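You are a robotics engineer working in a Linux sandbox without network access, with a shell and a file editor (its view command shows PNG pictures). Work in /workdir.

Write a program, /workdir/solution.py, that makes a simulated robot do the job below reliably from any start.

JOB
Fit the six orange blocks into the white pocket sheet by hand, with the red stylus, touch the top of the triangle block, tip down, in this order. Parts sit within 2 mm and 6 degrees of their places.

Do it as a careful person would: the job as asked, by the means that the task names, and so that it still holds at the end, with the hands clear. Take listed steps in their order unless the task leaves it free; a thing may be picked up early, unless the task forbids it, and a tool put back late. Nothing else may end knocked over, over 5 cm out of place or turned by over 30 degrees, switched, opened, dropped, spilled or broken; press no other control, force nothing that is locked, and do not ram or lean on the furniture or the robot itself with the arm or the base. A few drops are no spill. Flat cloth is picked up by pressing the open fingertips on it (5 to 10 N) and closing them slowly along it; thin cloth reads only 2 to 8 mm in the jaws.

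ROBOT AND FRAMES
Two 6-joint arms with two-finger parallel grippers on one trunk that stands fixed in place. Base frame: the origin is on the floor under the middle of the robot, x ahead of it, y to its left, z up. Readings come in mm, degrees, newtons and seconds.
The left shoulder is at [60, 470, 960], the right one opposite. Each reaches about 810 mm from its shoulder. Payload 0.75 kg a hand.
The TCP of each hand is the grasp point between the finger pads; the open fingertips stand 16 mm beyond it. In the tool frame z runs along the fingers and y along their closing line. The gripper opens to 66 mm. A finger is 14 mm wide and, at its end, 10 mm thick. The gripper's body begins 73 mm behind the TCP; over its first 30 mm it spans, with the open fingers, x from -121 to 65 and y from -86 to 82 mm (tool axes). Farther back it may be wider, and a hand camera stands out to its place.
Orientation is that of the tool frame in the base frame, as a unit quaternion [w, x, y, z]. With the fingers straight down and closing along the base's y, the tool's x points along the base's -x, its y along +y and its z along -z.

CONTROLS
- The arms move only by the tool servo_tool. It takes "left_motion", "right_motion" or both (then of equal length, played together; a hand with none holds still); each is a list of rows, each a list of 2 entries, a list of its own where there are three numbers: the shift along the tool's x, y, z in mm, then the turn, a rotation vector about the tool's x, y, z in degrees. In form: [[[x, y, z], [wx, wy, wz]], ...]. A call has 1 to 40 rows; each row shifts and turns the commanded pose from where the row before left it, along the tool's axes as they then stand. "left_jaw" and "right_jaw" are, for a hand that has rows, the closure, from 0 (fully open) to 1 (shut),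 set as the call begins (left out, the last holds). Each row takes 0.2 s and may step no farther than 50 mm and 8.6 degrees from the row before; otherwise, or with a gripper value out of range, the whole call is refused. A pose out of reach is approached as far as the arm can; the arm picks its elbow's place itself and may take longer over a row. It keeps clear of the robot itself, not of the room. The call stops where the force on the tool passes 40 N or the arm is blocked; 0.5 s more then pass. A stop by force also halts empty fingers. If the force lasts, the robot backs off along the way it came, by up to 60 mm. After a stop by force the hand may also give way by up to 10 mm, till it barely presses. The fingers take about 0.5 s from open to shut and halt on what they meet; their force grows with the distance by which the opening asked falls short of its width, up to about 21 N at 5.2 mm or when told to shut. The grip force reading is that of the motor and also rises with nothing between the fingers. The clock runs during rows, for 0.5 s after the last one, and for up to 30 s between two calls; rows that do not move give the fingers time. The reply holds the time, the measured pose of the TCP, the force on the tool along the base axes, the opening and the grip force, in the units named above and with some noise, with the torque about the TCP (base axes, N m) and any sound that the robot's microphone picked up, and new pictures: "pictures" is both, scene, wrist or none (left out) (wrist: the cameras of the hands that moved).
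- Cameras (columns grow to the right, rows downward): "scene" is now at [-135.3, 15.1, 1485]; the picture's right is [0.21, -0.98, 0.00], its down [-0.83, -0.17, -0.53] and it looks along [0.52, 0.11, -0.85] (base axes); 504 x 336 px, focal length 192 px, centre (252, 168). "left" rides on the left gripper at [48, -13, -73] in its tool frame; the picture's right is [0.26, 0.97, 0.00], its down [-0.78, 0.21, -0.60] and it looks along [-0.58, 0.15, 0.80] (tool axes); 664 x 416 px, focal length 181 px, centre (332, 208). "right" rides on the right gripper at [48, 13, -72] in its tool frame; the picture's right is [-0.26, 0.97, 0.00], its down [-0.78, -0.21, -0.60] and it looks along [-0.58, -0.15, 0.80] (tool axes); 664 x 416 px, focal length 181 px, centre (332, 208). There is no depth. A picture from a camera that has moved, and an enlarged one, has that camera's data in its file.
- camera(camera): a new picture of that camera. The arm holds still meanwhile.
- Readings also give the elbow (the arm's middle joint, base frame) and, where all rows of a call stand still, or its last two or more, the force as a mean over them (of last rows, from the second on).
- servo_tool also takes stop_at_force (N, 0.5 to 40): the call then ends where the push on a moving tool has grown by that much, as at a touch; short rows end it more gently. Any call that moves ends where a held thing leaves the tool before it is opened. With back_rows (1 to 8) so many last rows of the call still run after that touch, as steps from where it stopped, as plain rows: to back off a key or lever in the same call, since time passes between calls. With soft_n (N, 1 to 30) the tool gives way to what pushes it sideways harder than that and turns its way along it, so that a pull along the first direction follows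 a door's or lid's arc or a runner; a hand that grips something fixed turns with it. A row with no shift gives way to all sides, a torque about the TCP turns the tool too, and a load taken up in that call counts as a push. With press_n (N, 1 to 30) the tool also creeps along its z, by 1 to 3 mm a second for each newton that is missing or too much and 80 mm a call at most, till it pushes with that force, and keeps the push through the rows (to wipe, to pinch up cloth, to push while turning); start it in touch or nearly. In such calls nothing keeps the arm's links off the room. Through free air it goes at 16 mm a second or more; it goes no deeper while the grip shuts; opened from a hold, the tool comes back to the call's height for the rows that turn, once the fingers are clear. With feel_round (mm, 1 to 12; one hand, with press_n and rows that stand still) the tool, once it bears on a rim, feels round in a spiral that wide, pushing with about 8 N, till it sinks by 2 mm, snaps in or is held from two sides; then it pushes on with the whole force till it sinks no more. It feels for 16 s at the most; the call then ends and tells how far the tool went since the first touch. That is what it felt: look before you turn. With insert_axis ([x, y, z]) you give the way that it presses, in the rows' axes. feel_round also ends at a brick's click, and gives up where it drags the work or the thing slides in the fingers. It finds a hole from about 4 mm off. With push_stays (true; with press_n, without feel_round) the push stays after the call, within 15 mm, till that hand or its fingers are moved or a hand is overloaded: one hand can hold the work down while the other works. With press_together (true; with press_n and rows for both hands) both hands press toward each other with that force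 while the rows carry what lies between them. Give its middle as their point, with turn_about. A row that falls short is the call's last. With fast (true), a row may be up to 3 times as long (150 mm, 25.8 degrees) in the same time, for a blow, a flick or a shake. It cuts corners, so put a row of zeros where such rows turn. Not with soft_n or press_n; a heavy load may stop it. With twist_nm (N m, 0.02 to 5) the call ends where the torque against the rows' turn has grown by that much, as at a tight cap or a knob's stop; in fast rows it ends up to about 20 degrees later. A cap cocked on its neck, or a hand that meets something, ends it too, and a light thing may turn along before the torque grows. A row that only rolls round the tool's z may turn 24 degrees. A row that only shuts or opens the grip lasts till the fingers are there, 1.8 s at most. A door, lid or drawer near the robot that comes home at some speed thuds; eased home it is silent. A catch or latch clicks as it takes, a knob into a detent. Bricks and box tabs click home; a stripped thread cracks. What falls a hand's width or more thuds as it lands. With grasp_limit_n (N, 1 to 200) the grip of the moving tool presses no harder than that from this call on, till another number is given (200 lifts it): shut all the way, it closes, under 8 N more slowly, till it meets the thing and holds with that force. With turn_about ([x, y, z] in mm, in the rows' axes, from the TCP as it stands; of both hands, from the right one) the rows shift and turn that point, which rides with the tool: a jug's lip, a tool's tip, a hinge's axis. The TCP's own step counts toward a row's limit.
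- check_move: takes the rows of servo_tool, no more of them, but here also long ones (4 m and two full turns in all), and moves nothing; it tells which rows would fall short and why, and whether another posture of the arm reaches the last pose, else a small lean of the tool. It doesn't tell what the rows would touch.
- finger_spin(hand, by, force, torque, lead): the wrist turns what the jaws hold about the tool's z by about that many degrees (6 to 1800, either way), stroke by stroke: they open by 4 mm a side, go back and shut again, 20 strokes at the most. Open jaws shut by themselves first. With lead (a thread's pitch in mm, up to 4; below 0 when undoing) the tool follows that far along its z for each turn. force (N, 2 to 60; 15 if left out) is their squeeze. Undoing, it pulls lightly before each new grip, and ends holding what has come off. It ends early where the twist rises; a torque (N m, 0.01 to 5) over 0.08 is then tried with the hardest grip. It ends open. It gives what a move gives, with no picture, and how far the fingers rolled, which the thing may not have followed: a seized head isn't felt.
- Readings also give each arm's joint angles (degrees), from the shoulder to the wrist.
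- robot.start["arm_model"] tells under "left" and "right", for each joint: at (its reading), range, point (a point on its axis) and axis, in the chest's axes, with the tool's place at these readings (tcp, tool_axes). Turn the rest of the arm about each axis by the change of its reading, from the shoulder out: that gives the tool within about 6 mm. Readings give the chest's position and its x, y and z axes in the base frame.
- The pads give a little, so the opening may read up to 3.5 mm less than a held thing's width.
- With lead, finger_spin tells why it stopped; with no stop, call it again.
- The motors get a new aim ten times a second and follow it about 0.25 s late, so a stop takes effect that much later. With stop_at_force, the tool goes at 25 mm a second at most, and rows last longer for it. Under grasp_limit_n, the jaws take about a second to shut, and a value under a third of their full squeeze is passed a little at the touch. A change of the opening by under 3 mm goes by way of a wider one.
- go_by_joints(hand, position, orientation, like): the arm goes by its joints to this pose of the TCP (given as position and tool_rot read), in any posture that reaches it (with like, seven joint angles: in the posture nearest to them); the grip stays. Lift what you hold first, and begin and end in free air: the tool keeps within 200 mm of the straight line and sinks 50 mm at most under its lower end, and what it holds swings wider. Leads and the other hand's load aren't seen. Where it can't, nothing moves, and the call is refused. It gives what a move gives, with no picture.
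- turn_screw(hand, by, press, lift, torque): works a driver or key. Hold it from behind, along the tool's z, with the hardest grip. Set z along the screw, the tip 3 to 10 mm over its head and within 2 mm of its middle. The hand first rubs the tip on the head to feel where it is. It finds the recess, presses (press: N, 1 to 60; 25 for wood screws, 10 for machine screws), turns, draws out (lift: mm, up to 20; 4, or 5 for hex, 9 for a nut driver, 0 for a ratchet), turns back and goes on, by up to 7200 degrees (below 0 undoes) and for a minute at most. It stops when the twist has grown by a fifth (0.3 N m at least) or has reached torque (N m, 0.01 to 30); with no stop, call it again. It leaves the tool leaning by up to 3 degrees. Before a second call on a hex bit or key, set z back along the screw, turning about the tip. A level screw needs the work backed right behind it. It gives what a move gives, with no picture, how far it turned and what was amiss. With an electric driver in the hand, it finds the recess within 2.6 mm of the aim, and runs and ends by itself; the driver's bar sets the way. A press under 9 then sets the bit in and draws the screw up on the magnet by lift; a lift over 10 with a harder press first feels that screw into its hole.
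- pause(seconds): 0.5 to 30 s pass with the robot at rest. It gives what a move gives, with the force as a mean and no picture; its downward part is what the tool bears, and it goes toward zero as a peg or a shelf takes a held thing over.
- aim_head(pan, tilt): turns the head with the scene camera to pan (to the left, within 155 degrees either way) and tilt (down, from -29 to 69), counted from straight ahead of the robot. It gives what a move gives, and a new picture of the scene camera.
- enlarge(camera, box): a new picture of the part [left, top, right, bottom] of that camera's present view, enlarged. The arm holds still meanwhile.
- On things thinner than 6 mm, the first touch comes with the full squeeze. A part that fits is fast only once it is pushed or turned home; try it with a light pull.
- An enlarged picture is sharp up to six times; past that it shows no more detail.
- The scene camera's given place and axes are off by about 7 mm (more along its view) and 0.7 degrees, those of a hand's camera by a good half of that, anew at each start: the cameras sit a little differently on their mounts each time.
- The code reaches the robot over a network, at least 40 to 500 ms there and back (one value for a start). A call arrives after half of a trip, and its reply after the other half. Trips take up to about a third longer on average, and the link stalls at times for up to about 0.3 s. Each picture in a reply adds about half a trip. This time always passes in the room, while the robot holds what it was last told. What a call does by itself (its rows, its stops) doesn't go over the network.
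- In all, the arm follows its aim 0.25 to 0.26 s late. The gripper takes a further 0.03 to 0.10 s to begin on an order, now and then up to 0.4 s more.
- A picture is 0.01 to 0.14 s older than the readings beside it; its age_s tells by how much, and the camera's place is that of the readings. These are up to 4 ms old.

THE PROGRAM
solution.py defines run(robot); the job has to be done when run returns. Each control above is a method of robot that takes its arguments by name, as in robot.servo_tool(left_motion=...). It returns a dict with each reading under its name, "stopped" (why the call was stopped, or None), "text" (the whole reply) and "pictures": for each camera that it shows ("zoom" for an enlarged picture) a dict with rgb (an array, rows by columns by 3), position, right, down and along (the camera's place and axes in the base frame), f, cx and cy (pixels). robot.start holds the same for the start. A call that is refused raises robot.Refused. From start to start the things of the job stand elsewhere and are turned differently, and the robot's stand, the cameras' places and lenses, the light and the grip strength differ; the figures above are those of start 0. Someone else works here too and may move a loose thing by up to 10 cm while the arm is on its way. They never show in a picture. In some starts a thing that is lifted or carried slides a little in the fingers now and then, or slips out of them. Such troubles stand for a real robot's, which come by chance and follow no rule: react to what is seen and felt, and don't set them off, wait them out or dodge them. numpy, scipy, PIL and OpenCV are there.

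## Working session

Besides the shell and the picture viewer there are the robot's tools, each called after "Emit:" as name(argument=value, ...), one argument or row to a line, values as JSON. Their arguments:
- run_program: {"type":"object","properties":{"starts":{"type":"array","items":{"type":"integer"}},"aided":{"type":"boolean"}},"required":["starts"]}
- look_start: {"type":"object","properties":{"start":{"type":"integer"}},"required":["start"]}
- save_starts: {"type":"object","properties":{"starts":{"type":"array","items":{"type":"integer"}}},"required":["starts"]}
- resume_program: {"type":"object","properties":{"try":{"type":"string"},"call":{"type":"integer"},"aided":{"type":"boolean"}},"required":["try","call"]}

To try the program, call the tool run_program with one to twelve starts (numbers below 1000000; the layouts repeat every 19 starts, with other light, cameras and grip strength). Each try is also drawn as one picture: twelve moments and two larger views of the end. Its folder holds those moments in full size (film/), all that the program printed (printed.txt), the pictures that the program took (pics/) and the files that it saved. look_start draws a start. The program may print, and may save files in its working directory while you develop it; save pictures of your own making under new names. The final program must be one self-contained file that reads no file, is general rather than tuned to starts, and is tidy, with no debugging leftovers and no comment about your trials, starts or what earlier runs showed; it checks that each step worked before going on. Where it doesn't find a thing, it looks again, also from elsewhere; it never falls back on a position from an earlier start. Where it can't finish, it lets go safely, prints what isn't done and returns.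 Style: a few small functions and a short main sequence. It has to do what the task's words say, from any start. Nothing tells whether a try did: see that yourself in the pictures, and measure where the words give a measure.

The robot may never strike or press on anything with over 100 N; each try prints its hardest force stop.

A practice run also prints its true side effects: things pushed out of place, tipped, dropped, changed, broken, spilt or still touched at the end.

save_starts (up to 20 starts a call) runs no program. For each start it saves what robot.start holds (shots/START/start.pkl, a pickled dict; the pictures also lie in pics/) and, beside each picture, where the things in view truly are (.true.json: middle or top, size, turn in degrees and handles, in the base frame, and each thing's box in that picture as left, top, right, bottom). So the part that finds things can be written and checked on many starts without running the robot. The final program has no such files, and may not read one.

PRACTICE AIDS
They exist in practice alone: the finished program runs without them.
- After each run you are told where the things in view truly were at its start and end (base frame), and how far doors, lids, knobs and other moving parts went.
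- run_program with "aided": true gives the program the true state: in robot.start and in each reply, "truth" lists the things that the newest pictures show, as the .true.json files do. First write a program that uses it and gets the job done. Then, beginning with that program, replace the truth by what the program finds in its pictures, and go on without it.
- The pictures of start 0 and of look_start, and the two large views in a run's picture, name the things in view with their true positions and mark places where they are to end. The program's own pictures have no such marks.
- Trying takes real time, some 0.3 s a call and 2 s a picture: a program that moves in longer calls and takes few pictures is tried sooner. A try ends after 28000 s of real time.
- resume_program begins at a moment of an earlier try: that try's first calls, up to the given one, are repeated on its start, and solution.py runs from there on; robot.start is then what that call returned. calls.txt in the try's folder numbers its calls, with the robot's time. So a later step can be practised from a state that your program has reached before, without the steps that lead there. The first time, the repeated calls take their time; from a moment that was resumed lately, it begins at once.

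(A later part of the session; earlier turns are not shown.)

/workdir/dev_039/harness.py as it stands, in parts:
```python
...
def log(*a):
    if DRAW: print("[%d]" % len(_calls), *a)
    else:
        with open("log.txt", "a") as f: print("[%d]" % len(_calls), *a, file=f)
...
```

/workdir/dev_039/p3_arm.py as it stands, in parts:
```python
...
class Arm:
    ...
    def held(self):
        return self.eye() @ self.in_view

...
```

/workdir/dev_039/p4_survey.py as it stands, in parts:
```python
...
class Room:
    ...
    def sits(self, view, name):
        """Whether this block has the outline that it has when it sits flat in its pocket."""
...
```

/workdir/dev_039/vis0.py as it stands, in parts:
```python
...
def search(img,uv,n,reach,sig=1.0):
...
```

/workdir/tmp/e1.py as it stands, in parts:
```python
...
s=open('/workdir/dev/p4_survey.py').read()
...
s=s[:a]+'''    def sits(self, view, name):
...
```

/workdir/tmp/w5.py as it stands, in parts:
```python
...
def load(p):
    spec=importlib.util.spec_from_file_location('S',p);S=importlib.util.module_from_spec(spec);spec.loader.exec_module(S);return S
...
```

View /workdir/runs/040_start64/film.png

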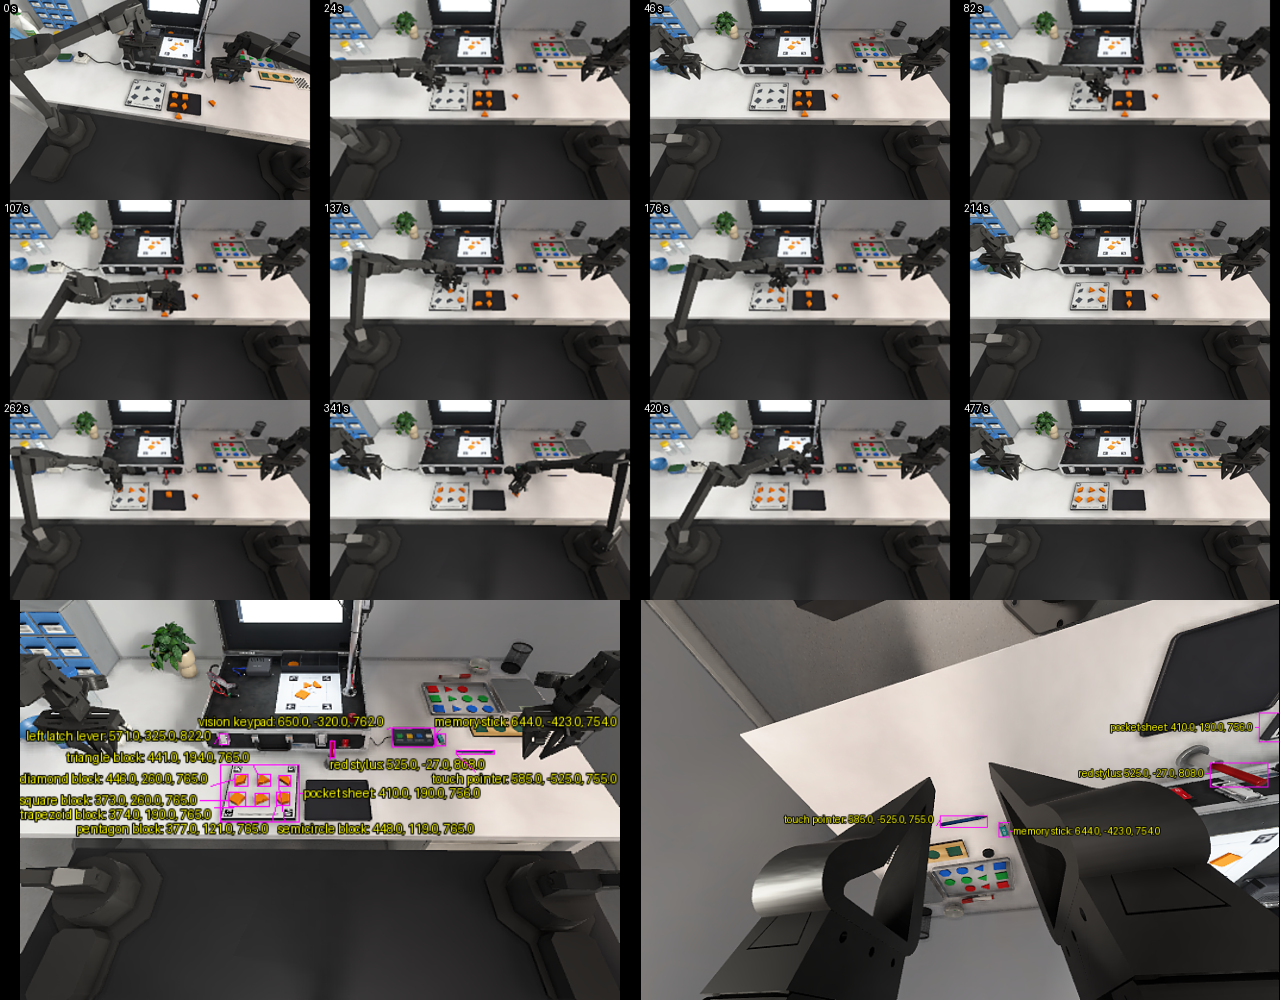

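```bash
cd /workdir; for d in runs/040*; do echo -n "$(basename $d): "; python3 - $d <<'E'
import sys,re,numpy as np
last=None;plan='';out=''
for l in open(sys.argv[1]+'/log.txt'):
    if 'PLAN' in l:w=l.split();plan=w[2][:4]+w[3][0]+w[7]
    m=re.search(r'survey: sheet \[ *(\S+) +(\S+)',l)
    if m:
        p=np.array([float(m[1]),float(m[2])])
        if last is not None and np.linalg.norm(p-last)>0.7: out+=' %s(%.1f %.1f)'%(plan,*(p-last))
        last=p
print(out)
E
done; grep -n -B12 -A3 TROUBLE runs/040_start59/log.txt | cut -c1-170; grep -n -B9 -A1 TROUBLE runs/040_start68/log.txt | cut -c1-170; python3 -c "
import json;d=json.load(open('shots/0/pics/000_scene.true.json'));print(d.keys());print([t for t in d['things'] if 'triangle' in t['name'] or 'sheet' in t['name']]); print({k:v for k,v in d.items() if k!='things'})"
```

```text
040_start57: 
040_start58:  semil0(0.7 -0.5) squal8(1.2 2.0)
040_start59:  trapr24(0.7 1.2)
040_start60: 
040_start61:  stylr32(0.4 0.6)
040_start62:  squal8(0.7 -0.5)
040_start63: 
040_start64:  semil0(3.9 -4.6) diaml0(0.9 -0.3)
040_start65: 
040_start66:  diaml0(-0.0 0.9)
040_start67:  pentl0(0.1 1.5) diaml0(-0.6 -0.6) styll36(0.8 -0.5)
040_start68:  pentl16(-1.9 -5.1)
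220-[222]   calib left share 1.00 [1. 1. 1.] [-0.89 -1.36 -0.62] [ 0.19  0.22 -0.14]
221-[223]   held diamond 1.00 gap 25.1 [-0.08 -0.01  0.05  0.04  0.03 -0.25]
222-[224]    settle 1.08 1.07 [ 0.1  -0.06 -0.12 -0.02  0.1   0.21]
223-[225]   calib left share 1.00 [1. 1. 1.] [0.09 0.05 0.05] [ 0.   -0.04 -0.02]
224-[226]   held diamond 1.00 gap 25.1 [ 0.01  0.    0.02  0.02 -0.03  0.06]
225-[227]    settle 1.31 0.89 [-0.14  0.05 -0.29  0.06  0.24 -0.26]
226-[228]    settle 1.09 1.09 [-0.09  0.12  0.   -0.06 -0.12 -0.17]
227-[229]    settle 1.50 0.39 [ 0.09 -0.24  0.39  0.07 -0.15 -0.14]
228-[230]    settle 1.41 1.09 [ 0.11  0.18 -0.13 -0.18 -0.3   0.25]
229-[231]    settle 0.50 0.12 [ 0.    0.08 -0.18 -0.08  0.32  0.27]
230-[232] STOPPED stopped in row 1 (left hand): the held thing left the tool; the commanded pose is now the measured one
231-[232] LAG [-0.    1.19  0.1  -0.08 -1.07  0.26] [-35.89  57.39  59.54   2.61  62.23  32.13]
232:[233] TROUBLE the left arm fell short: stopped in row 1 (left hand): the held thing left the tool; the commanded pose is now the measured one
233-[239] sheet share 0.99
234-[239]   sits? diamond found 1.00 dent -0.43 bulge 0.57
235-[239]   sits? trapezoid found 1.00 dent -0.55 bulge 0.33
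72-[77]    settle 1.67 0.48 [-0.01  0.11 -0.27  0.01 -0.05  0.02]
73-[78]   calib left share 1.00 [1. 1. 1.] [-0.03  0.02 -0.1 ] [-0.01  0.01  0.02]
74-[79]   held pentagon 1.00 gap 36.5 [ 0.01 -0.03 -0.17  0.08  0.04 -0.04]
75-[80]    settle 1.13 0.29 [ 0.07  0.22 -0.37 -0.18  0.17  0.19]
76-[81]    settle 1.77 0.91 [-0.06 -0.3   0.33  0.15  0.14 -0.06]
77-[82]    settle 1.40 0.93 [-0.02 -0.14  0.13 -0.32 -0.36  0.21]
78-[83]    settle 1.83 1.35 [ 0.04  0.05 -0.38  0.2   0.25 -0.2 ]
79-[84] STOPPED stopped in row 4 (left hand): the held thing left the tool; the commanded pose is now the measured one
80-[84] LAG [ 0.12  0.68  0.39  0.2  -1.23 -0.33] [-48.85  48.42  76.07   5.03  40.44 -23.5 ]
81:[85] TROUBLE the left arm fell short: stopped in row 4 (left hand): the held thing left the tool; the commanded pose is now the measured one
82-[91] sheet share 0.99
dict_keys(['time_s', 'things'])
[{'name': 'triangle block', 'centre': [382.0, -107.0, 763.0], 'size': [41.0, 35.0, 18.0], 'yaw': -105.0, 'tilt': 0, 'foot_top_z': [754.0, 772.0], 'box': [299, 160, 308, 169]}, {'name': 'pocket sheet', 'centre': [455.0, 195.0, 756.0], 'size': [220.0, 210.0, 12.0], 'yaw': -90.0, 'tilt': 0, 'foot_top_z': [750.0, 762.0], 'box': [215, 122, 269, 163]}]
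{'time_s': 0.0}
```

```bash
cd /workdir; python3 - <<'E'
import glob,re,numpy as np
def nums(s):return [float(x) for x in re.findall(r'-?\d+\.?\d*',s)]
rows=[];sits=[];gaps=[];held=[];see=[];stand=[];sty=[];cal=[]
for d in sorted(glob.glob('runs/040*')):
    L=open(d+'/log.txt').read().split('\n');lastcal=None
    for l in L:
        if 'calib' in l:
            p=l.split('[');lastcal=(nums(p[1].split('share')[1])[0],nums(p[3]));cal.append(lastcal[0])
        if 'pressed 3 ' in l: rows.append((d[-2:],lastcal[0],np.round(np.linalg.norm(lastcal[1]),1),nums(l.split('[')[2])[2]))
        if 'sits?' in l: sits.append(nums(l.split('found')[1])+[d[-2:],l.split()[2]])
        if 'gripped gap' in l: n=nums(l.split('gap')[1]);gaps.append(round(n[0]-n[1],1))
        if '  held ' in l: held.append(float(l.split()[3]))
        if '  see stand' in l: stand.append(float(l.split()[3]))
        elif '  see stylus' in l: sty.append(float(l.split()[3]))
        elif '  see ' in l: see.append(float(l.split()[3]))
print('relay (start, share, correction, rest height):',sorted(rows,key=lambda r:-r[2])[:8]);print('rest',np.percentile([r[3] for r in rows],[0,10,50,90,100]))
s=np.array([x[:3] for x in sits]);print('sits found',np.percentile(s[:,0],[0,5,50]),'dent',np.percentile(s[:,1],[0,5,50]),'bulge',np.percentile(s[:,2],[50,95,99,100]))
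print([x for x in sits if x[2]>1.0 or x[1]<-1.4])
for n,v in (('gaps',gaps),('held',held),('see',see),('stand',stand),('stylus',sty),('calib',cal)):print(n,np.percentile(v,[0,2,10,50,100]).round(2))
E
```

```text
relay (start, share, correction, rest height): [('64', 0.9, np.float64(3.3), -1.32), ('60', 0.86, np.float64(2.9), -1.32), ('67', 0.86, np.float64(2.6), -2.91), ('60', 0.95, np.float64(2.5), -1.89), ('58', 0.85, np.float64(2.3), -0.76), ('68', 0.96, np.float64(2.3), -1.02), ('60', 0.98, np.float64(2.1), -3.06), ('59', 0.94, np.float64(1.8), 0.04)]
rest [-3.06  -1.885 -1.14  -0.674  0.04 ]
sits found [0.99 1.   1.  ] dent [-1.18 -1.   -0.65] bulge [0.42 0.71 0.89 0.95]
[]
gaps [-1.8 -1.6 -1.5 -1.2 -0.4]
held [0.65 0.8  0.9  0.98 1.  ]
see [0.   0.74 0.83 0.95 1.  ]
stand [0.53 0.55 0.58 0.68 0.84]
stylus [0.72 0.72 0.76 0.86 0.94]
calib [0.7  0.75 0.84 0.93 1.  ]
```

Emit:
run_program(
  starts=[69,70,71,72,73,74,75,76,77,78,79,80],
)

```text
start 69: the program ran to its end; ended at 497 s after 280 calls; force stops 0; side effects: none; picture: runs/041_start69/film.png
truly, at the start (base frame, mm): square block middle [465.0, -45.0, 763.0], turned -84.0 degrees; triangle block middle [325.0, -140.0, 759.0], turned 9.0 degrees; semicircle block middle [412.0, 12.0, 763.0], turned 83.0 degrees; pentagon block middle [467.0, 19.0, 763.0], turned -95.0 degrees; diamond block middle [333.0, -26.0, 759.0], turned 38.0 degrees; trapezoid block middle [463.0, -165.0, 759.0], turned 39.0 degrees; red stylus middle [562.0, 12.0, 808.0], turned -96.0 degrees; pocket sheet middle [455.0, 195.0, 756.0], turned -90.0 degrees; block tray middle [430.0, -45.0, 754.0], turned -90.0 degrees; carrying handle middle [619.0, 165.0, 789.0], turned to -0.0 degrees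 (shut 0.0, open 90.0); left latch lever middle [621.0, 325.0, 822.0], turned to -0.0 degrees (shut 0.0, open 110.0); left latch loop middle [621.0, 325.0, 809.0], turned to 0.0 degrees (shut 0.0, open 170.0); stylus stand middle [562.0, 12.0, 772.0], turned -96.0 degrees; right latch lever middle [621.0, 5.0, 822.0], turned to -0.0 degrees (shut 0.0, open 110.0); power switch middle [623.0, -73.0, 805.0], turned to 12.0 degrees (shut -12.0, open 12.0); stop button rim middle [689.0, -96.0, 854.0], turned to -0.0 degrees (shut 0.0, open 50.0)
truly, at the end (base frame, mm): square block middle [419.0, 266.0, 765.0], turned 57.0 degrees; triangle block middle [486.0, 199.0, 765.0], turned 54.0 degrees; semicircle block middle [493.0, 124.0, 765.0], turned -128.0 degrees; pentagon block middle [421.0, 127.0, 765.0], turned -70.0 degrees; diamond block middle [491.0, 266.0, 765.0], turned -38.0 degrees; trapezoid block middle [420.0, 195.0, 765.0], turned -62.0 degrees; red stylus middle [562.0, 12.0, 808.0], turned -96.0 degrees; left latch lever middle [621.0, 325.0, 822.0], turned to -0.0 degrees (shut 0.0, open 110.0); left latch loop middle [621.0, 325.0, 809.0], turned to 0.0 degrees (shut 0.0, open 170.0); pocket sheet middle [455.0, 195.0, 756.0], turned -90.0 degrees; touch pointer middle [635.0, -525.0, 755.0], turned -90.0 degrees
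truly, parts that move: carrying handle turns from 0 (shut) to 90 (open) degrees: -0 at the start, -0 to -0 on the way, -0 at the end; left latch lever turns from 0 (shut) to 110 (open) degrees: -0 at the start, -0 to -0 on the way, -0 at the end; left latch loop turns from 0 (shut) to 170 (open) degrees: 0 at the start, 0 to 0 on the way, 0 at the end; right latch lever turns from 0 (shut) to 110 (open) degrees: -0 at the start, -0 to -0 on the way, -0 at the end; power switch turns from -12 (shut) to 12 (open) degrees: 12 at the start, 12 to 12 on the way, 12 at the end; stop button rim turns from 0 (shut) to 50 (open) degrees: -0 at the start, -0 to -0 on the way, -0 at the end; emergency stop button slides from 0 (shut) to 4 (open) mm: -0 at the start, -0 to -0 on the way, -0 at the end; right latch loop turns from 0 (shut) to 170 (open) degrees: 0 at the start, 0 to 0 on the way, 0 at the end
Trouble: the pentagon block is not where it was seen
Done.
real time 532 s, calls 280, pictures 115

start 70: the program ran to its end; ended at 473 s after 272 calls; force stops 0; side effects: none; picture: runs/041_start70/film.png
truly, at the start (base frame, mm): square block middle [365.0, -95.0, 763.0], turned -84.0 degrees; triangle block middle [247.0, -206.0, 759.0], turned -23.0 degrees; semicircle block middle [240.0, -15.0, 759.0], turned -102.0 degrees; pentagon block middle [355.0, -38.0, 763.0], turned -164.0 degrees; diamond block middle [295.0, -95.0, 763.0], turned -6.0 degrees; trapezoid block middle [444.0, -219.0, 759.0], turned -149.0 degrees; red stylus middle [484.0, -68.0, 808.0], turned -119.0 degrees; pocket sheet middle [355.0, 145.0, 756.0], turned -90.0 degrees; left latch lever middle [521.0, 275.0, 822.0], turned to -0.0 degrees (shut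 0.0, open 110.0); carrying handle middle [519.0, 115.0, 789.0], turned to -0.0 degrees (shut 0.0, open 90.0); left latch loop middle [521.0, 275.0, 809.0], turned to 0.0 degrees (shut 0.0, open 170.0); power switch middle [523.0, -123.0, 805.0], turned to 12.0 degrees (shut -12.0, open 12.0); stop button rim middle [589.0, -146.0, 854.0], turned to -0.0 degrees (shut 0.0, open 50.0); emergency stop button middle [589.0, -146.0, 854.0], slid to -0.0 (shut 0.0, open 4.0); block tray middle [330.0, -95.0, 754.0], turned -90.0 degrees; stylus stand middle [484.0, -68.0, 772.0], turned -119.0 degrees
truly, at the end (base frame, mm): square block middle [318.0, 215.0, 765.0], turned -123.0 degrees; triangle block middle [385.0, 149.0, 765.0], turned 54.0 degrees; semicircle block middle [391.0, 75.0, 765.0], turned -128.0 degrees; pentagon block middle [319.0, 74.0, 765.0], turned -142.0 degrees; diamond block middle [390.0, 216.0, 765.0], turned -37.0 degrees; trapezoid block middle [318.0, 145.0, 765.0], turned -62.0 degrees; red stylus middle [481.0, -67.0, 808.0], turned -121.0 degrees; left latch lever middle [521.0, 275.0, 822.0], turned to -0.0 degrees (shut 0.0, open 110.0); left latch loop middle [521.0, 275.0, 809.0], turned to 0.0 degrees (shut 0.0, open 170.0); touch pointer middle [535.0, -575.0, 755.0], turned -90.0 degrees; memory stick middle [594.0, -473.0, 754.0], turned -82.0 degrees; capture key middle [586.0, -319.0, 776.0], slid to -0.0 (shut 0.0, open 3.0); vision keypad middle [600.0, -370.0, 762.0], turned -90.0 degrees; pocket sheet middle [354.0, 145.0, 756.0], turned -90.0 degrees; keypad cord middle [582.0, -250.0, 760.0]
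truly, parts that move: left latch lever turns from 0 (shut) to 110 (open) degrees: -0 at the start, -0 to -0 on the way, -0 at the end; carrying handle turns from 0 (shut) to 90 (open) degrees: -0 at the start, -0 to -0 on the way, -0 at the end; left latch loop turns from 0 (shut) to 170 (open) degrees: 0 at the start, 0 to 0 on the way, 0 at the end; power switch turns from -12 (shut) to 12 (open) degrees: 12 at the start, 12 to 12 on the way, 12 at the end; stop button rim turns from 0 (shut) to 50 (open) degrees: -0 at the start, -0 to -0 on the way, -0 at the end; emergency stop button slides from 0 (shut) to 4 (open) mm: -0 at the start, -0 to -0 on the way, -0 at the end; capture key slides from 0 (shut) to 3 (open) mm: -0 at the start, -0 to -0 on the way, -0 at the end; teach key slides from 0 (shut) to 3 (open) mm: -0 at the start, -0 to -0 on the way, -0 at the end
Done.
real time 507 s, calls 272, pictures 112

start 71: the program ran to its end; ended at 650 s after 334 calls; force stops 0; side effects: none; picture: runs/041_start71/film.png
truly, at the start (base frame, mm): square block middle [465.0, -195.0, 763.0], turned -84.0 degrees; triangle block middle [409.0, -221.0, 763.0], turned -83.0 degrees; semicircle block middle [332.0, -100.0, 759.0], turned 91.0 degrees; pentagon block middle [436.0, -129.0, 763.0], turned 33.0 degrees; diamond block middle [334.0, -185.0, 759.0], turned 96.0 degrees; trapezoid block middle [547.0, -306.0, 759.0], turned -171.0 degrees; red stylus middle [563.0, -204.0, 808.0], turned -88.0 degrees; pocket sheet middle [455.0, 45.0, 756.0], turned -90.0 degrees; block tray middle [430.0, -195.0, 754.0], turned -90.0 degrees; carrying handle middle [619.0, 15.0, 789.0], turned to -0.0 degrees (shut 0.0, open 90.0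); right latch lever middle [621.0, -145.0, 822.0], turned to -0.0 degrees (shut 0.0, open 110.0); left latch lever middle [621.0, 175.0, 822.0], turned to -0.0 degrees (shut 0.0, open 110.0); left latch loop middle [621.0, 175.0, 809.0], turned to 0.0 degrees (shut 0.0, open 170.0); stylus stand middle [563.0, -204.0, 772.0], turned -88.0 degrees; power switch middle [623.0, -223.0, 805.0], turned to 12.0 degrees (shut -12.0, open 12.0); stop button rim middle [689.0, -246.0, 854.0], turned to -0.0 degrees (shut 0.0, open 50.0)
truly, at the end (base frame, mm): square block middle [420.0, 110.0, 765.0], turned -123.0 degrees; triangle block middle [489.0, 44.0, 765.0], turned 54.0 degrees; semicircle block middle [494.0, -31.0, 765.0], turned -128.0 degrees; pentagon block middle [419.0, -30.0, 765.0], turned 74.0 degrees; diamond block middle [492.0, 110.0, 765.0], turned 141.0 degrees; trapezoid block middle [421.0, 41.0, 765.0], turned -62.0 degrees; red stylus middle [562.0, -202.0, 808.0], turned -87.0 degrees; block tray middle [428.0, -194.0, 754.0], turned -89.0 degrees; stylus stand middle [563.0, -203.0, 772.0], turned -88.0 degrees; teach key middle [686.0, -453.0, 776.0], slid to -0.0 (shut 0.0, open 3.0); calibrate key middle [686.0, -487.0, 776.0], slid to -0.0 (shut 0.0, open 3.0); capture key middle [686.0, -419.0, 776.0], slid to -0.0 (shut 0.0, open 3.0); power switch middle [623.0, -223.0, 805.0], turned to 12.0 degrees (shut -12.0, open 12.0); save key middle [686.0, -521.0, 776.0], slid to -0.0 (shut 0.0, open 3.0)
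truly, parts that move: carrying handle turns from 0 (shut) to 90 (open) degrees: -0 at the start, -0 to -0 on the way, -0 at the end; right latch lever turns from 0 (shut) to 110 (open) degrees: -0 at the start, -0 to -0 on the way, -0 at the end; left latch lever turns from 0 (shut) to 110 (open) degrees: -0 at the start, -0 to -0 on the way, -0 at the end; left latch loop turns from 0 (shut) to 170 (open) degrees: 0 at the start, 0 to 0 on the way, 0 at the end; power switch turns from -12 (shut) to 12 (open) degrees: 12 at the start, 12 to 12 on the way, 12 at the end; stop button rim turns from 0 (shut) to 50 (open) degrees: -0 at the start, -0 to -0 on the way, -0 at the end; emergency stop button slides from 0 (shut) to 4 (open) mm: -0 at the start, -0 to -0 on the way, -0 at the end; right latch loop turns from 0 (shut) to 170 (open) degrees: 0 at the start, 0 to 0 on the way, 0 at the end
Done.
real time 718 s, calls 334, pictures 136

start 72: the program ran to its end; ended at 517 s after 337 calls; force stops 0; side effects: none; picture: runs/041_start72/film.png
truly, at the start (base frame, mm): square block middle [481.0, -37.0, 763.0], turned -85.0 degrees; triangle block middle [407.0, -123.0, 763.0], turned -124.0 degrees; semicircle block middle [413.0, 28.0, 763.0], turned -79.0 degrees; pentagon block middle [484.0, 27.0, 763.0], turned -96.0 degrees; diamond block middle [320.0, -74.0, 759.0], turned 120.0 degrees; trapezoid block middle [577.0, -183.0, 759.0], turned 170.0 degrees; red stylus middle [569.0, -27.0, 808.0], turned -93.0 degrees; pocket sheet middle [455.0, 195.0, 756.0], turned -90.0 degrees; block tray middle [446.0, -36.0, 754.0], turned -91.0 degrees; carrying handle middle [619.0, 165.0, 789.0], turned to -0.0 degrees (shut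 0.0, open 90.0); left latch lever middle [621.0, 325.0, 822.0], turned to -0.0 degrees (shut 0.0, open 110.0); right latch lever middle [621.0, 5.0, 822.0], turned to -0.0 degrees (shut 0.0, open 110.0); left latch loop middle [621.0, 325.0, 809.0], turned to 0.0 degrees (shut 0.0, open 170.0); power switch middle [623.0, -73.0, 805.0], turned to 12.0 degrees (shut -12.0, open 12.0); stylus stand middle [569.0, -28.0, 772.0], turned -93.0 degrees; stop button rim middle [689.0, -96.0, 854.0], turned to -0.0 degrees (shut 0.0, open 50.0)
truly, at the end (base frame, mm): square block middle [428.0, 265.0, 765.0], turned -34.0 degrees; triangle block middle [503.0, 197.0, 765.0], turned -67.0 degrees; semicircle block middle [498.0, 123.0, 765.0], turned -129.0 degrees; pentagon block middle [427.0, 126.0, 765.0], turned -71.0 degrees; diamond block middle [499.0, 264.0, 765.0], turned 141.0 degrees; trapezoid block middle [426.0, 195.0, 765.0], turned -63.0 degrees; red stylus middle [568.0, -27.0, 808.0], turned -93.0 degrees; left latch lever middle [621.0, 325.0, 822.0], turned to -0.0 degrees (shut 0.0, open 110.0); left latch loop middle [621.0, 325.0, 809.0], turned to 0.0 degrees (shut 0.0, open 170.0); pocket sheet middle [462.0, 194.0, 756.0], turned -91.0 degrees; touch pointer middle [635.0, -525.0, 755.0], turned -90.0 degrees
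truly, parts that move: carrying handle turns from 0 (shut) to 90 (open) degrees: -0 at the start, -0 to -0 on the way, -0 at the end; left latch lever turns from 0 (shut) to 110 (open) degrees: -0 at the start, -0 to -0 on the way, -0 at the end; right latch lever turns from 0 (shut) to 110 (open) degrees: -0 at the start, -0 to -0 on the way, -0 at the end; left latch loop turns from 0 (shut) to 170 (open) degrees: 0 at the start, 0 to 0 on the way, 0 at the end; power switch turns from -12 (shut) to 12 (open) degrees: 12 at the start, 12 to 12 on the way, 12 at the end; stop button rim turns from 0 (shut) to 50 (open) degrees: -0 at the start, -0 to -0 on the way, -0 at the end; emergency stop button slides from 0 (shut) to 4 (open) mm: -0 at the start, -0 to -0 on the way, -0 at the end; right latch loop turns from 0 (shut) to 170 (open) degrees: 0 at the start, 0 to 0 on the way, 0 at the end
Done.
real time 585 s, calls 337, pictures 135

start 73: the program ran to its end; ended at 502 s after 267 calls; force stops 0; side effects: none; picture: runs/041_start73/film.png
truly, at the start (base frame, mm): square block middle [370.0, -104.0, 763.0], turned -64.0 degrees; triangle block middle [257.0, -147.0, 759.0], turned 34.0 degrees; semicircle block middle [222.0, -24.0, 759.0], turned 37.0 degrees; pentagon block middle [322.0, 39.0, 763.0], turned -165.0 degrees; diamond block middle [300.0, -33.0, 763.0], turned -7.0 degrees; trapezoid block middle [468.0, -187.0, 759.0], turned -172.0 degrees; red stylus middle [474.0, -47.0, 808.0], turned -69.0 degrees; pocket sheet middle [355.0, 195.0, 756.0], turned -90.0 degrees; carrying handle middle [519.0, 165.0, 789.0], turned to -0.0 degrees (shut 0.0, open 90.0); left latch lever middle [521.0, 325.0, 822.0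], turned to -0.0 degrees (shut 0.0, open 110.0); left latch loop middle [521.0, 325.0, 809.0], turned to 0.0 degrees (shut 0.0, open 170.0); right latch lever middle [521.0, 5.0, 822.0], turned to -0.0 degrees (shut 0.0, open 110.0); block tray middle [335.0, -33.0, 754.0], turned -91.0 degrees; stylus stand middle [474.0, -47.0, 772.0], turned -69.0 degrees; power switch middle [523.0, -73.0, 805.0], turned to 12.0 degrees (shut -12.0, open 12.0); stop button rim middle [589.0, -96.0, 854.0], turned to -0.0 degrees (shut 0.0, open 50.0)
truly, at the end (base frame, mm): square block middle [321.0, 265.0, 765.0], turned -123.0 degrees; triangle block middle [392.0, 189.0, 765.0], turned 174.0 degrees; semicircle block middle [394.0, 123.0, 765.0], turned -128.0 degrees; pentagon block middle [321.0, 124.0, 765.0], turned -142.0 degrees; diamond block middle [393.0, 265.0, 765.0], turned -38.0 degrees; trapezoid block middle [321.0, 195.0, 765.0], turned -62.0 degrees; red stylus middle [475.0, -49.0, 808.0], turned -77.0 degrees; left latch lever middle [521.0, 325.0, 822.0], turned to -0.0 degrees (shut 0.0, open 110.0); left latch loop middle [521.0, 325.0, 809.0], turned to 0.0 degrees (shut 0.0, open 170.0); touch pointer middle [535.0, -525.0, 755.0], turned -90.0 degrees; calibrate key middle [586.0, -337.0, 776.0], slid to -0.0 (shut 0.0, open 3.0); pocket sheet middle [356.0, 195.0, 756.0], turned -90.0 degrees; memory stick middle [594.0, -423.0, 754.0], turned -82.0 degrees; vision keypad middle [600.0, -320.0, 762.0], turned -90.0 degrees
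truly, parts that move: carrying handle turns from 0 (shut) to 90 (open) degrees: -0 at the start, -0 to -0 on the way, -0 at the end; left latch lever turns from 0 (shut) to 110 (open) degrees: -0 at the start, -0 to -0 on the way, -0 at the end; left latch loop turns from 0 (shut) to 170 (open) degrees: 0 at the start, 0 to 0 on the way, 0 at the end; right latch lever turns from 0 (shut) to 110 (open) degrees: -0 at the start, -0 to -0 on the way, -0 at the end; power switch turns from -12 (shut) to 12 (open) degrees: 12 at the start, 12 to 12 on the way, 12 at the end; stop button rim turns from 0 (shut) to 50 (open) degrees: -0 at the start, -0 to -0 on the way, -0 at the end; emergency stop button slides from 0 (shut) to 4 (open) mm: -0 at the start, -0 to -0 on the way, -0 at the end; save key slides from 0 (shut) to 3 (open) mm: -0 at the start, -0 to -0 on the way, -0 at the end
Done.
real time 529 s, calls 267, pictures 112

start 74: the program ran to its end; ended at 576 s after 360 calls; force stops 0; side effects: none; picture: runs/041_start74/film.png
truly, at the start (base frame, mm): square block middle [515.0, -95.0, 763.0], turned -84.0 degrees; triangle block middle [496.0, -256.0, 759.0], turned -47.0 degrees; semicircle block middle [380.0, -83.0, 759.0], turned -88.0 degrees; pentagon block middle [517.0, -31.0, 763.0], turned -95.0 degrees; diamond block middle [466.0, -99.0, 763.0], turned -96.0 degrees; trapezoid block middle [624.0, -142.0, 759.0], turned -146.0 degrees; red stylus middle [598.0, -77.0, 808.0], turned -94.0 degrees; pocket sheet middle [505.0, 145.0, 756.0], turned -90.0 degrees; block tray middle [480.0, -95.0, 754.0], turned -90.0 degrees; stylus stand middle [599.0, -77.0, 772.0], turned -94.0 degrees; right latch lever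 middle [671.0, -45.0, 822.0], turned to -0.0 degrees (shut 0.0, open 110.0); power switch middle [673.0, -123.0, 805.0], turned to 12.0 degrees (shut -12.0, open 12.0); carrying handle middle [669.0, 115.0, 789.0], turned to -0.0 degrees (shut 0.0, open 90.0); right latch loop middle [671.0, -45.0, 809.0], turned to 0.0 degrees (shut 0.0, open 170.0); left latch lever middle [671.0, 275.0, 822.0], turned to -0.0 degrees (shut 0.0, open 110.0)
truly, at the end (base frame, mm): square block middle [468.0, 216.0, 765.0], turned -33.0 degrees; triangle block middle [546.0, 149.0, 765.0], turned -66.0 degrees; semicircle block middle [541.0, 75.0, 765.0], turned -128.0 degrees; pentagon block middle [470.0, 76.0, 765.0], turned -70.0 degrees; diamond block middle [541.0, 216.0, 765.0], turned -38.0 degrees; trapezoid block middle [468.0, 146.0, 765.0], turned -62.0 degrees; red stylus middle [597.0, -76.0, 808.0], turned -92.0 degrees
truly, parts that move: right latch lever turns from 0 (shut) to 110 (open) degrees: -0 at the start, -0 to -0 on the way, -0 at the end; power switch turns from -12 (shut) to 12 (open) degrees: 12 at the start, 12 to 12 on the way, 12 at the end; carrying handle turns from 0 (shut) to 90 (open) degrees: -0 at the start, -0 to -0 on the way, -0 at the end; right latch loop turns from 0 (shut) to 170 (open) degrees: 0 at the start, 0 to 0 on the way, 0 at the end; left latch lever turns from 0 (shut) to 110 (open) degrees: -0 at the start, -0 to -0 on the way, -0 at the end; left latch loop turns from 0 (shut) to 170 (open) degrees: 0 at the start, 0 to 0 on the way, 0 at the end; stop button rim turns from 0 (shut) to 50 (open) degrees: -0 at the start, -0 to -0 on the way, -0 at the end; emergency stop button slides from 0 (shut) to 4 (open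) mm: -0 at the start, -0 to -0 on the way, -0 at the end
Done.
real time 655 s, calls 360, pictures 142

start 75: the program ran to its end; ended at 654 s after 362 calls; force stops 0; side effects: none; picture: runs/041_start75/film.png
truly, at the start (base frame, mm): square block middle [519.0, -177.0, 763.0], turned 107.0 degrees; triangle block middle [439.0, -285.0, 759.0], turned 93.0 degrees; semicircle block middle [446.0, -81.0, 763.0], turned -78.0 degrees; pentagon block middle [517.0, -81.0, 763.0], turned -95.0 degrees; diamond block middle [445.0, -145.0, 763.0], turned -6.0 degrees; trapezoid block middle [614.0, -250.0, 759.0], turned 80.0 degrees; red stylus middle [622.0, -125.0, 808.0], turned -71.0 degrees; pocket sheet middle [505.0, 95.0, 756.0], turned -90.0 degrees; block tray middle [480.0, -145.0, 754.0], turned -90.0 degrees; carrying handle middle [669.0, 65.0, 789.0], turned to -0.0 degrees (shut 0.0, open 90.0); left latch lever middle [671.0, 225.0, 822.0], turned to -0.0 degrees (shut 0.0, open 110.0); left latch loop middle [671.0, 225.0, 809.0], turned to 0.0 degrees (shut 0.0, open 170.0); stylus stand middle [622.0, -125.0, 772.0], turned -71.0 degrees; power switch middle [673.0, -173.0, 805.0], turned to 12.0 degrees (shut -12.0, open 12.0); right latch lever middle [671.0, -95.0, 822.0], turned to -0.0 degrees (shut 0.0, open 110.0); right latch loop middle [671.0, -95.0, 809.0], turned to 0.0 degrees (shut 0.0, open 170.0)
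truly, at the end (base frame, mm): square block middle [471.0, 164.0, 765.0], turned 147.0 degrees; triangle block middle [539.0, 98.0, 765.0], turned 54.0 degrees; semicircle block middle [544.0, 23.0, 765.0], turned -127.0 degrees; pentagon block middle [473.0, 25.0, 765.0], turned -70.0 degrees; diamond block middle [543.0, 165.0, 765.0], turned -38.0 degrees; trapezoid block middle [470.0, 94.0, 765.0], turned -62.0 degrees; red stylus middle [619.0, -125.0, 808.0], turned -69.0 degrees
truly, parts that move: carrying handle turns from 0 (shut) to 90 (open) degrees: -0 at the start, -0 to -0 on the way, -0 at the end; left latch lever turns from 0 (shut) to 110 (open) degrees: -0 at the start, -0 to -0 on the way, -0 at the end; left latch loop turns from 0 (shut) to 170 (open) degrees: 0 at the start, 0 to 0 on the way, 0 at the end; power switch turns from -12 (shut) to 12 (open) degrees: 12 at the start, 12 to 12 on the way, 12 at the end; right latch lever turns from 0 (shut) to 110 (open) degrees: -0 at the start, -0 to -0 on the way, -0 at the end; right latch loop turns from 0 (shut) to 170 (open) degrees: 0 at the start, 0 to 0 on the way, 0 at the end; stop button rim turns from 0 (shut) to 50 (open) degrees: -0 at the start, -0 to -0 on the way, -0 at the end; emergency stop button slides from 0 (shut) to 4 (open) mm: -0 at the start, -0 to -0 on the way, -0 at the end
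Done.
real time 673 s, calls 362, pictures 136

start 76: the program ran to its end; ended at 524 s after 289 calls; force stops 0; side effects: none; picture: runs/041_start76/film.png
truly, at the start (base frame, mm): square block middle [512.0, -98.0, 759.0], turned -34.0 degrees; triangle block middle [382.0, -107.0, 763.0], turned -105.0 degrees; semicircle block middle [393.0, 22.0, 763.0], turned -85.0 degrees; pentagon block middle [463.0, 13.0, 763.0], turned -102.0 degrees; diamond block middle [384.0, -42.0, 763.0], turned -13.0 degrees; trapezoid block middle [466.0, -209.0, 759.0], turned 134.0 degrees; red stylus middle [547.0, 34.0, 808.0], turned -83.0 degrees; block tray middle [418.0, -46.0, 754.0], turned -97.0 degrees; pocket sheet middle [455.0, 195.0, 756.0], turned -90.0 degrees; power switch middle [623.0, -73.0, 805.0], turned to 12.0 degrees (shut -12.0, open 12.0); stylus stand middle [547.0, 34.0, 772.0], turned -83.0 degrees; right latch lever middle [621.0, 5.0, 822.0], turned to -0.0 degrees (shut 0.0, open 110.0); right latch loop middle [621.0, 5.0, 809.0], turned to 0.0 degrees (shut 0.0, open 170.0); carrying handle middle [619.0, 165.0, 789.0], turned to -0.0 degrees (shut 0.0, open 90.0); stop button rim middle [689.0, -96.0, 854.0], turned to -0.0 degrees (shut 0.0, open 50.0); emergency stop button middle [689.0, -96.0, 854.0], slid to -0.0 (shut 0.0, open 4.0)
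truly, at the end (base frame, mm): square block middle [419.0, 265.0, 765.0], turned -123.0 degrees; triangle block middle [496.0, 198.0, 765.0], turned -66.0 degrees; semicircle block middle [492.0, 124.0, 765.0], turned -127.0 degrees; pentagon block middle [421.0, 123.0, 765.0], turned -142.0 degrees; diamond block middle [491.0, 266.0, 765.0], turned -37.0 degrees; trapezoid block middle [418.0, 196.0, 765.0], turned -62.0 degrees; red stylus middle [547.0, 35.0, 808.0], turned -92.0 degrees; left latch lever middle [621.0, 325.0, 822.0], turned to -0.0 degrees (shut 0.0, open 110.0); left latch loop middle [621.0, 325.0, 809.0], turned to 0.0 degrees (shut 0.0, open 170.0); pocket sheet middle [455.0, 195.0, 756.0], turned -90.0 degrees; touch pointer middle [635.0, -525.0, 755.0], turned -90.0 degrees
truly, parts that move: power switch turns from -12 (shut) to 12 (open) degrees: 12 at the start, 12 to 12 on the way, 12 at the end; right latch lever turns from 0 (shut) to 110 (open) degrees: -0 at the start, -0 to -0 on the way, -0 at the end; right latch loop turns from 0 (shut) to 170 (open) degrees: 0 at the start, 0 to 0 on the way, 0 at the end; carrying handle turns from 0 (shut) to 90 (open) degrees: -0 at the start, -0 to -0 on the way, -0 at the end; stop button rim turns from 0 (shut) to 50 (open) degrees: -0 at the start, -0 to -0 on the way, -0 at the end; emergency stop button slides from 0 (shut) to 4 (open) mm: -0 at the start, -0 to -0 on the way, -0 at the end; left latch lever turns from 0 (shut) to 110 (open) degrees: -0 at the start, -0 to -0 on the way, -0 at the end; left latch loop turns from 0 (shut) to 170 (open) degrees: 0 at the start, 0 to 0 on the way, 0 at the end
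Done.
real time 535 s, calls 289, pictures 112

start 77: the program ran to its end; ended at 617 s after 343 calls; force stops 0; side effects: none; picture: runs/041_start77/film.png
truly, at the start (base frame, mm): square block middle [482.0, -48.0, 763.0], turned -90.0 degrees; triangle block middle [347.0, -161.0, 759.0], turned -136.0 degrees; semicircle block middle [421.0, 24.0, 763.0], turned -84.0 degrees; pentagon block middle [491.0, 16.0, 763.0], turned -101.0 degrees; diamond block middle [322.0, 22.0, 759.0], turned 108.0 degrees; trapezoid block middle [428.0, -208.0, 759.0], turned 16.0 degrees; red stylus middle [581.0, -42.0, 808.0], turned -100.0 degrees; pocket sheet middle [455.0, 195.0, 756.0], turned -90.0 degrees; carrying handle middle [619.0, 165.0, 789.0], turned to -0.0 degrees (shut 0.0, open 90.0); left latch lever middle [621.0, 325.0, 822.0], turned to -0.0 degrees (shut 0.0, open 110.0); left latch loop middle [621.0, 325.0, 809.0], turned to 0.0 degrees (shut 0.0, open 170.0); block tray middle [448.0, -44.0, 754.0], turned -96.0 degrees; right latch lever middle [621.0, 5.0, 822.0], turned to -0.0 degrees (shut 0.0, open 110.0); right latch loop middle [621.0, 5.0, 809.0], turned to 0.0 degrees (shut 0.0, open 170.0); stylus stand middle [581.0, -42.0, 772.0], turned -100.0 degrees; power switch middle [623.0, -73.0, 805.0], turned to 12.0 degrees (shut -12.0, open 12.0)
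truly, at the end (base frame, mm): square block middle [420.0, 258.0, 765.0], turned 57.0 degrees; triangle block middle [491.0, 182.0, 765.0], turned 174.0 degrees; semicircle block middle [492.0, 117.0, 765.0], turned -128.0 degrees; pentagon block middle [421.0, 118.0, 765.0], turned -70.0 degrees; diamond block middle [491.0, 258.0, 765.0], turned 142.0 degrees; trapezoid block middle [420.0, 187.0, 765.0], turned -62.0 degrees; red stylus middle [584.0, -41.0, 808.0], turned -106.0 degrees; left latch lever middle [621.0, 325.0, 822.0], turned to -0.0 degrees (shut 0.0, open 110.0); left latch loop middle [621.0, 325.0, 809.0], turned to 0.0 degrees (shut 0.0, open 170.0); pocket sheet middle [455.0, 188.0, 756.0], turned -90.0 degrees; touch pointer middle [635.0, -525.0, 755.0], turned -90.0 degrees
truly, parts that move: carrying handle turns from 0 (shut) to 90 (open) degrees: -0 at the start, -0 to -0 on the way, -0 at the end; left latch lever turns from 0 (shut) to 110 (open) degrees: -0 at the start, -0 to -0 on the way, -0 at the end; left latch loop turns from 0 (shut) to 170 (open) degrees: 0 at the start, 0 to 0 on the way, 0 at the end; right latch lever turns from 0 (shut) to 110 (open) degrees: -0 at the start, -0 to -0 on the way, -0 at the end; right latch loop turns from 0 (shut) to 170 (open) degrees: 0 at the start, 0 to 0 on the way, 0 at the end; power switch turns from -12 (shut) to 12 (open) degrees: 12 at the start, 12 to 12 on the way, 12 at the end; stop button rim turns from 0 (shut) to 50 (open) degrees: -0 at the start, -0 to -0 on the way, -0 at the end; emergency stop button slides from 0 (shut) to 4 (open) mm: -0 at the start, -0 to -0 on the way, -0 at the end
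Trouble: the square block is not where it was seen
Done.
real time 629 s, calls 343, pictures 130

start 78: the program ran to its end; ended at 494 s after 317 calls; force stops 0; side effects: none; picture: runs/041_start78/film.png
truly, at the start (base frame, mm): square block middle [471.0, -141.0, 763.0], turned -85.0 degrees; triangle block middle [331.0, -167.0, 759.0], turned 167.0 degrees; semicircle block middle [324.0, -94.0, 759.0], turned 96.0 degrees; pentagon block middle [473.0, -77.0, 763.0], turned -96.0 degrees; diamond block middle [401.0, -140.0, 763.0], turned -7.0 degrees; trapezoid block middle [446.0, -207.0, 763.0], turned 9.0 degrees; red stylus middle [559.0, -64.0, 808.0], turned -101.0 degrees; block tray middle [436.0, -140.0, 754.0], turned -91.0 degrees; power switch middle [623.0, -173.0, 805.0], turned to 12.0 degrees (shut -12.0, open 12.0); right latch lever middle [621.0, -95.0, 822.0], turned to -0.0 degrees (shut 0.0, open 110.0); stylus stand middle [559.0, -64.0, 772.0], turned -101.0 degrees; right latch loop middle [621.0, -95.0, 809.0], turned to 0.0 degrees (shut 0.0, open 170.0); stop button rim middle [689.0, -196.0, 854.0], turned to -0.0 degrees (shut 0.0, open 50.0); emergency stop button middle [689.0, -196.0, 854.0], slid to -0.0 (shut 0.0, open 4.0); pocket sheet middle [455.0, 95.0, 756.0], turned -90.0 degrees; keypad cord middle [682.0, -300.0, 760.0]
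truly, at the end (base frame, mm): square block middle [420.0, 168.0, 765.0], turned -34.0 degrees; triangle block middle [497.0, 98.0, 765.0], turned -66.0 degrees; semicircle block middle [492.0, 25.0, 765.0], turned -128.0 degrees; pentagon block middle [421.0, 28.0, 765.0], turned -70.0 degrees; diamond block middle [493.0, 167.0, 765.0], turned -38.0 degrees; trapezoid block middle [419.0, 97.0, 765.0], turned -63.0 degrees; red stylus middle [557.0, -64.0, 808.0], turned -105.0 degrees
truly, parts that move: power switch turns from -12 (shut) to 12 (open) degrees: 12 at the start, 12 to 12 on the way, 12 at the end; right latch lever turns from 0 (shut) to 110 (open) degrees: -0 at the start, -0 to -0 on the way, -0 at the end; right latch loop turns from 0 (shut) to 170 (open) degrees: 0 at the start, 0 to 0 on the way, 0 at the end; stop button rim turns from 0 (shut) to 50 (open) degrees: -0 at the start, -0 to -0 on the way, -0 at the end; emergency stop button slides from 0 (shut) to 4 (open) mm: -0 at the start, -0 to -0 on the way, -0 at the end; left latch lever turns from 0 (shut) to 110 (open) degrees: -0 at the start, -0 to -0 on the way, -0 at the end; left latch loop turns from 0 (shut) to 170 (open) degrees: 0 at the start, 0 to 0 on the way, 0 at the end; carrying handle turns from 0 (shut) to 90 (open) degrees: -0 at the start, -0 to -0 on the way, -0 at the end
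Done.
real time 547 s, calls 317, pictures 124

start 79: the program ran to its end; ended at 679 s after 349 calls; force stops 0; side effects: none; picture: runs/041_start79/film.png
truly, at the start (base frame, mm): square block middle [418.0, -111.0, 763.0], turned -85.0 degrees; triangle block middle [274.0, -245.0, 759.0], turned 153.0 degrees; semicircle block middle [343.0, -61.0, 763.0], turned -164.0 degrees; pentagon block middle [422.0, -47.0, 763.0], turned -96.0 degrees; diamond block middle [348.0, -110.0, 763.0], turned -7.0 degrees; trapezoid block middle [369.0, -229.0, 759.0], turned -41.0 degrees; red stylus middle [503.0, -24.0, 808.0], turned -84.0 degrees; block tray middle [383.0, -110.0, 754.0], turned -91.0 degrees; power switch middle [573.0, -123.0, 805.0], turned to 12.0 degrees (shut -12.0, open 12.0); right latch lever middle [571.0, -45.0, 822.0], turned to -0.0 degrees (shut 0.0, open 110.0); stylus stand middle [504.0, -24.0, 772.0], turned -84.0 degrees; right latch loop middle [571.0, -45.0, 809.0], turned to 0.0 degrees (shut 0.0, open 170.0); pocket sheet middle [405.0, 145.0, 756.0], turned -90.0 degrees; stop button rim middle [639.0, -146.0, 854.0], turned to -0.0 degrees (shut 0.0, open 50.0); emergency stop button middle [639.0, -146.0, 854.0], slid to -0.0 (shut 0.0, open 4.0); carrying handle middle [569.0, 115.0, 789.0], turned to -0.0 degrees (shut 0.0, open 90.0)
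truly, at the end (base frame, mm): square block middle [370.0, 217.0, 765.0], turned 57.0 degrees; triangle block middle [442.0, 140.0, 765.0], turned 174.0 degrees; semicircle block middle [443.0, 75.0, 765.0], turned -129.0 degrees; pentagon block middle [372.0, 77.0, 765.0], turned -70.0 degrees; diamond block middle [442.0, 216.0, 765.0], turned -38.0 degrees; trapezoid block middle [370.0, 146.0, 765.0], turned -62.0 degrees; red stylus middle [505.0, -25.0, 808.0], turned -88.0 degrees; left latch lever middle [571.0, 275.0, 822.0], turned to -0.0 degrees (shut 0.0, open 110.0); left latch loop middle [571.0, 275.0, 809.0], turned to 0.0 degrees (shut 0.0, open 170.0); touch pointer middle [585.0, -575.0, 755.0], turned -90.0 degrees; save key middle [636.0, -421.0, 776.0], slid to -0.0 (shut 0.0, open 3.0); pocket sheet middle [406.0, 146.0, 756.0], turned -90.0 degrees; memory stick middle [644.0, -473.0, 754.0], turned -82.0 degrees
truly, parts that move: power switch turns from -12 (shut) to 12 (open) degrees: 12 at the start, 12 to 12 on the way, 12 at the end; right latch lever turns from 0 (shut) to 110 (open) degrees: -0 at the start, -0 to -0 on the way, -0 at the end; right latch loop turns from 0 (shut) to 170 (open) degrees: 0 at the start, 0 to 0 on the way, 0 at the end; stop button rim turns from 0 (shut) to 50 (open) degrees: -0 at the start, -0 to -0 on the way, -0 at the end; emergency stop button slides from 0 (shut) to 4 (open) mm: -0 at the start, -0 to -0 on the way, -0 at the end; carrying handle turns from 0 (shut) to 90 (open) degrees: -0 at the start, -0 to -0 on the way, -0 at the end; left latch lever turns from 0 (shut) to 110 (open) degrees: -0 at the start, -0 to -0 on the way, -0 at the end; left latch loop turns from 0 (shut) to 170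 (open) degrees: 0 at the start, 0 to 0 on the way, 0 at the end
Trouble: the trapezoid block is not where it was seen
Done.
real time 680 s, calls 349, pictures 134

start 80: the program ran to its end; ended at 477 s after 310 calls; force stops 0; side effects: none; picture: runs/041_start80/film.png
truly, at the start (base frame, mm): square block middle [428.0, -189.0, 759.0], turned 106.0 degrees; triangle block middle [333.0, -313.0, 759.0], turned -33.0 degrees; semicircle block middle [228.0, -117.0, 759.0], turned -88.0 degrees; pentagon block middle [371.0, -103.0, 763.0], turned 97.0 degrees; diamond block middle [295.0, -145.0, 763.0], turned -6.0 degrees; trapezoid block middle [365.0, -209.0, 763.0], turned -104.0 degrees; red stylus middle [466.0, -119.0, 808.0], turned -92.0 degrees; pocket sheet middle [355.0, 95.0, 756.0], turned -90.0 degrees; carrying handle middle [519.0, 65.0, 789.0], turned to -0.0 degrees (shut 0.0, open 90.0); right latch lever middle [521.0, -95.0, 822.0], turned to -0.0 degrees (shut 0.0, open 110.0); block tray middle [330.0, -145.0, 754.0], turned -90.0 degrees; stylus stand middle [466.0, -119.0, 772.0], turned -92.0 degrees; left latch lever middle [521.0, 225.0, 822.0], turned to -0.0 degrees (shut 0.0, open 110.0); power switch middle [523.0, -173.0, 805.0], turned to 12.0 degrees (shut -12.0, open 12.0); stop button rim middle [589.0, -196.0, 854.0], turned to -0.0 degrees (shut 0.0, open 50.0); capture key middle [586.0, -369.0, 776.0], slid to -0.0 (shut 0.0, open 3.0)
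truly, at the end (base frame, mm): square block middle [319.0, 164.0, 765.0], turned 147.0 degrees; triangle block middle [385.0, 98.0, 765.0], turned 54.0 degrees; semicircle block middle [391.0, 23.0, 765.0], turned -128.0 degrees; pentagon block middle [317.0, 22.0, 765.0], turned 146.0 degrees; diamond block middle [391.0, 165.0, 765.0], turned 142.0 degrees; trapezoid block middle [318.0, 95.0, 765.0], turned -62.0 degrees; red stylus middle [465.0, -120.0, 808.0], turned -93.0 degrees; save key middle [586.0, -471.0, 776.0], slid to -0.0 (shut 0.0, open 3.0); left latch lever middle [521.0, 225.0, 822.0], turned to -0.0 degrees (shut 0.0, open 110.0); touch pointer middle [535.0, -625.0, 755.0], turned -90.0 degrees; vision keypad middle [600.0, -420.0, 762.0], turned -90.0 degrees; memory stick middle [594.0, -523.0, 754.0], turned -82.0 degrees; keypad cord middle [582.0, -300.0, 760.0]; block tray middle [330.0, -145.0, 754.0], turned -90.0 degrees; stop button rim middle [589.0, -196.0, 854.0], turned to -0.0 degrees (shut 0.0, open 50.0); emergency stop button middle [589.0, -196.0, 854.0], slid to -0.0 (shut 0.0, open 4.0)
truly, parts that move: carrying handle turns from 0 (shut) to 90 (open) degrees: -0 at the start, -0 to -0 on the way, -0 at the end; right latch lever turns from 0 (shut) to 110 (open) degrees: -0 at the start, -0 to -0 on the way, -0 at the end; left latch lever turns from 0 (shut) to 110 (open) degrees: -0 at the start, -0 to -0 on the way, -0 at the end; power switch turns from -12 (shut) to 12 (open) degrees: 12 at the start, 12 to 12 on the way, 12 at the end; stop button rim turns from 0 (shut) to 50 (open) degrees: -0 at the start, -0 to -0 on the way, -0 at the end; capture key slides from 0 (shut) to 3 (open) mm: -0 at the start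, -0 to -0 on the way, -0 at the end; teach key slides from 0 (shut) to 3 (open) mm: -0 at the start, -0 to -0 on the way, -0 at the end; calibrate key slides from 0 (shut) to 3 (open) mm: -0 at the start, -0 to -0 on the way, -0 at the end
Done.
real time 552 s, calls 310, pictures 126
```

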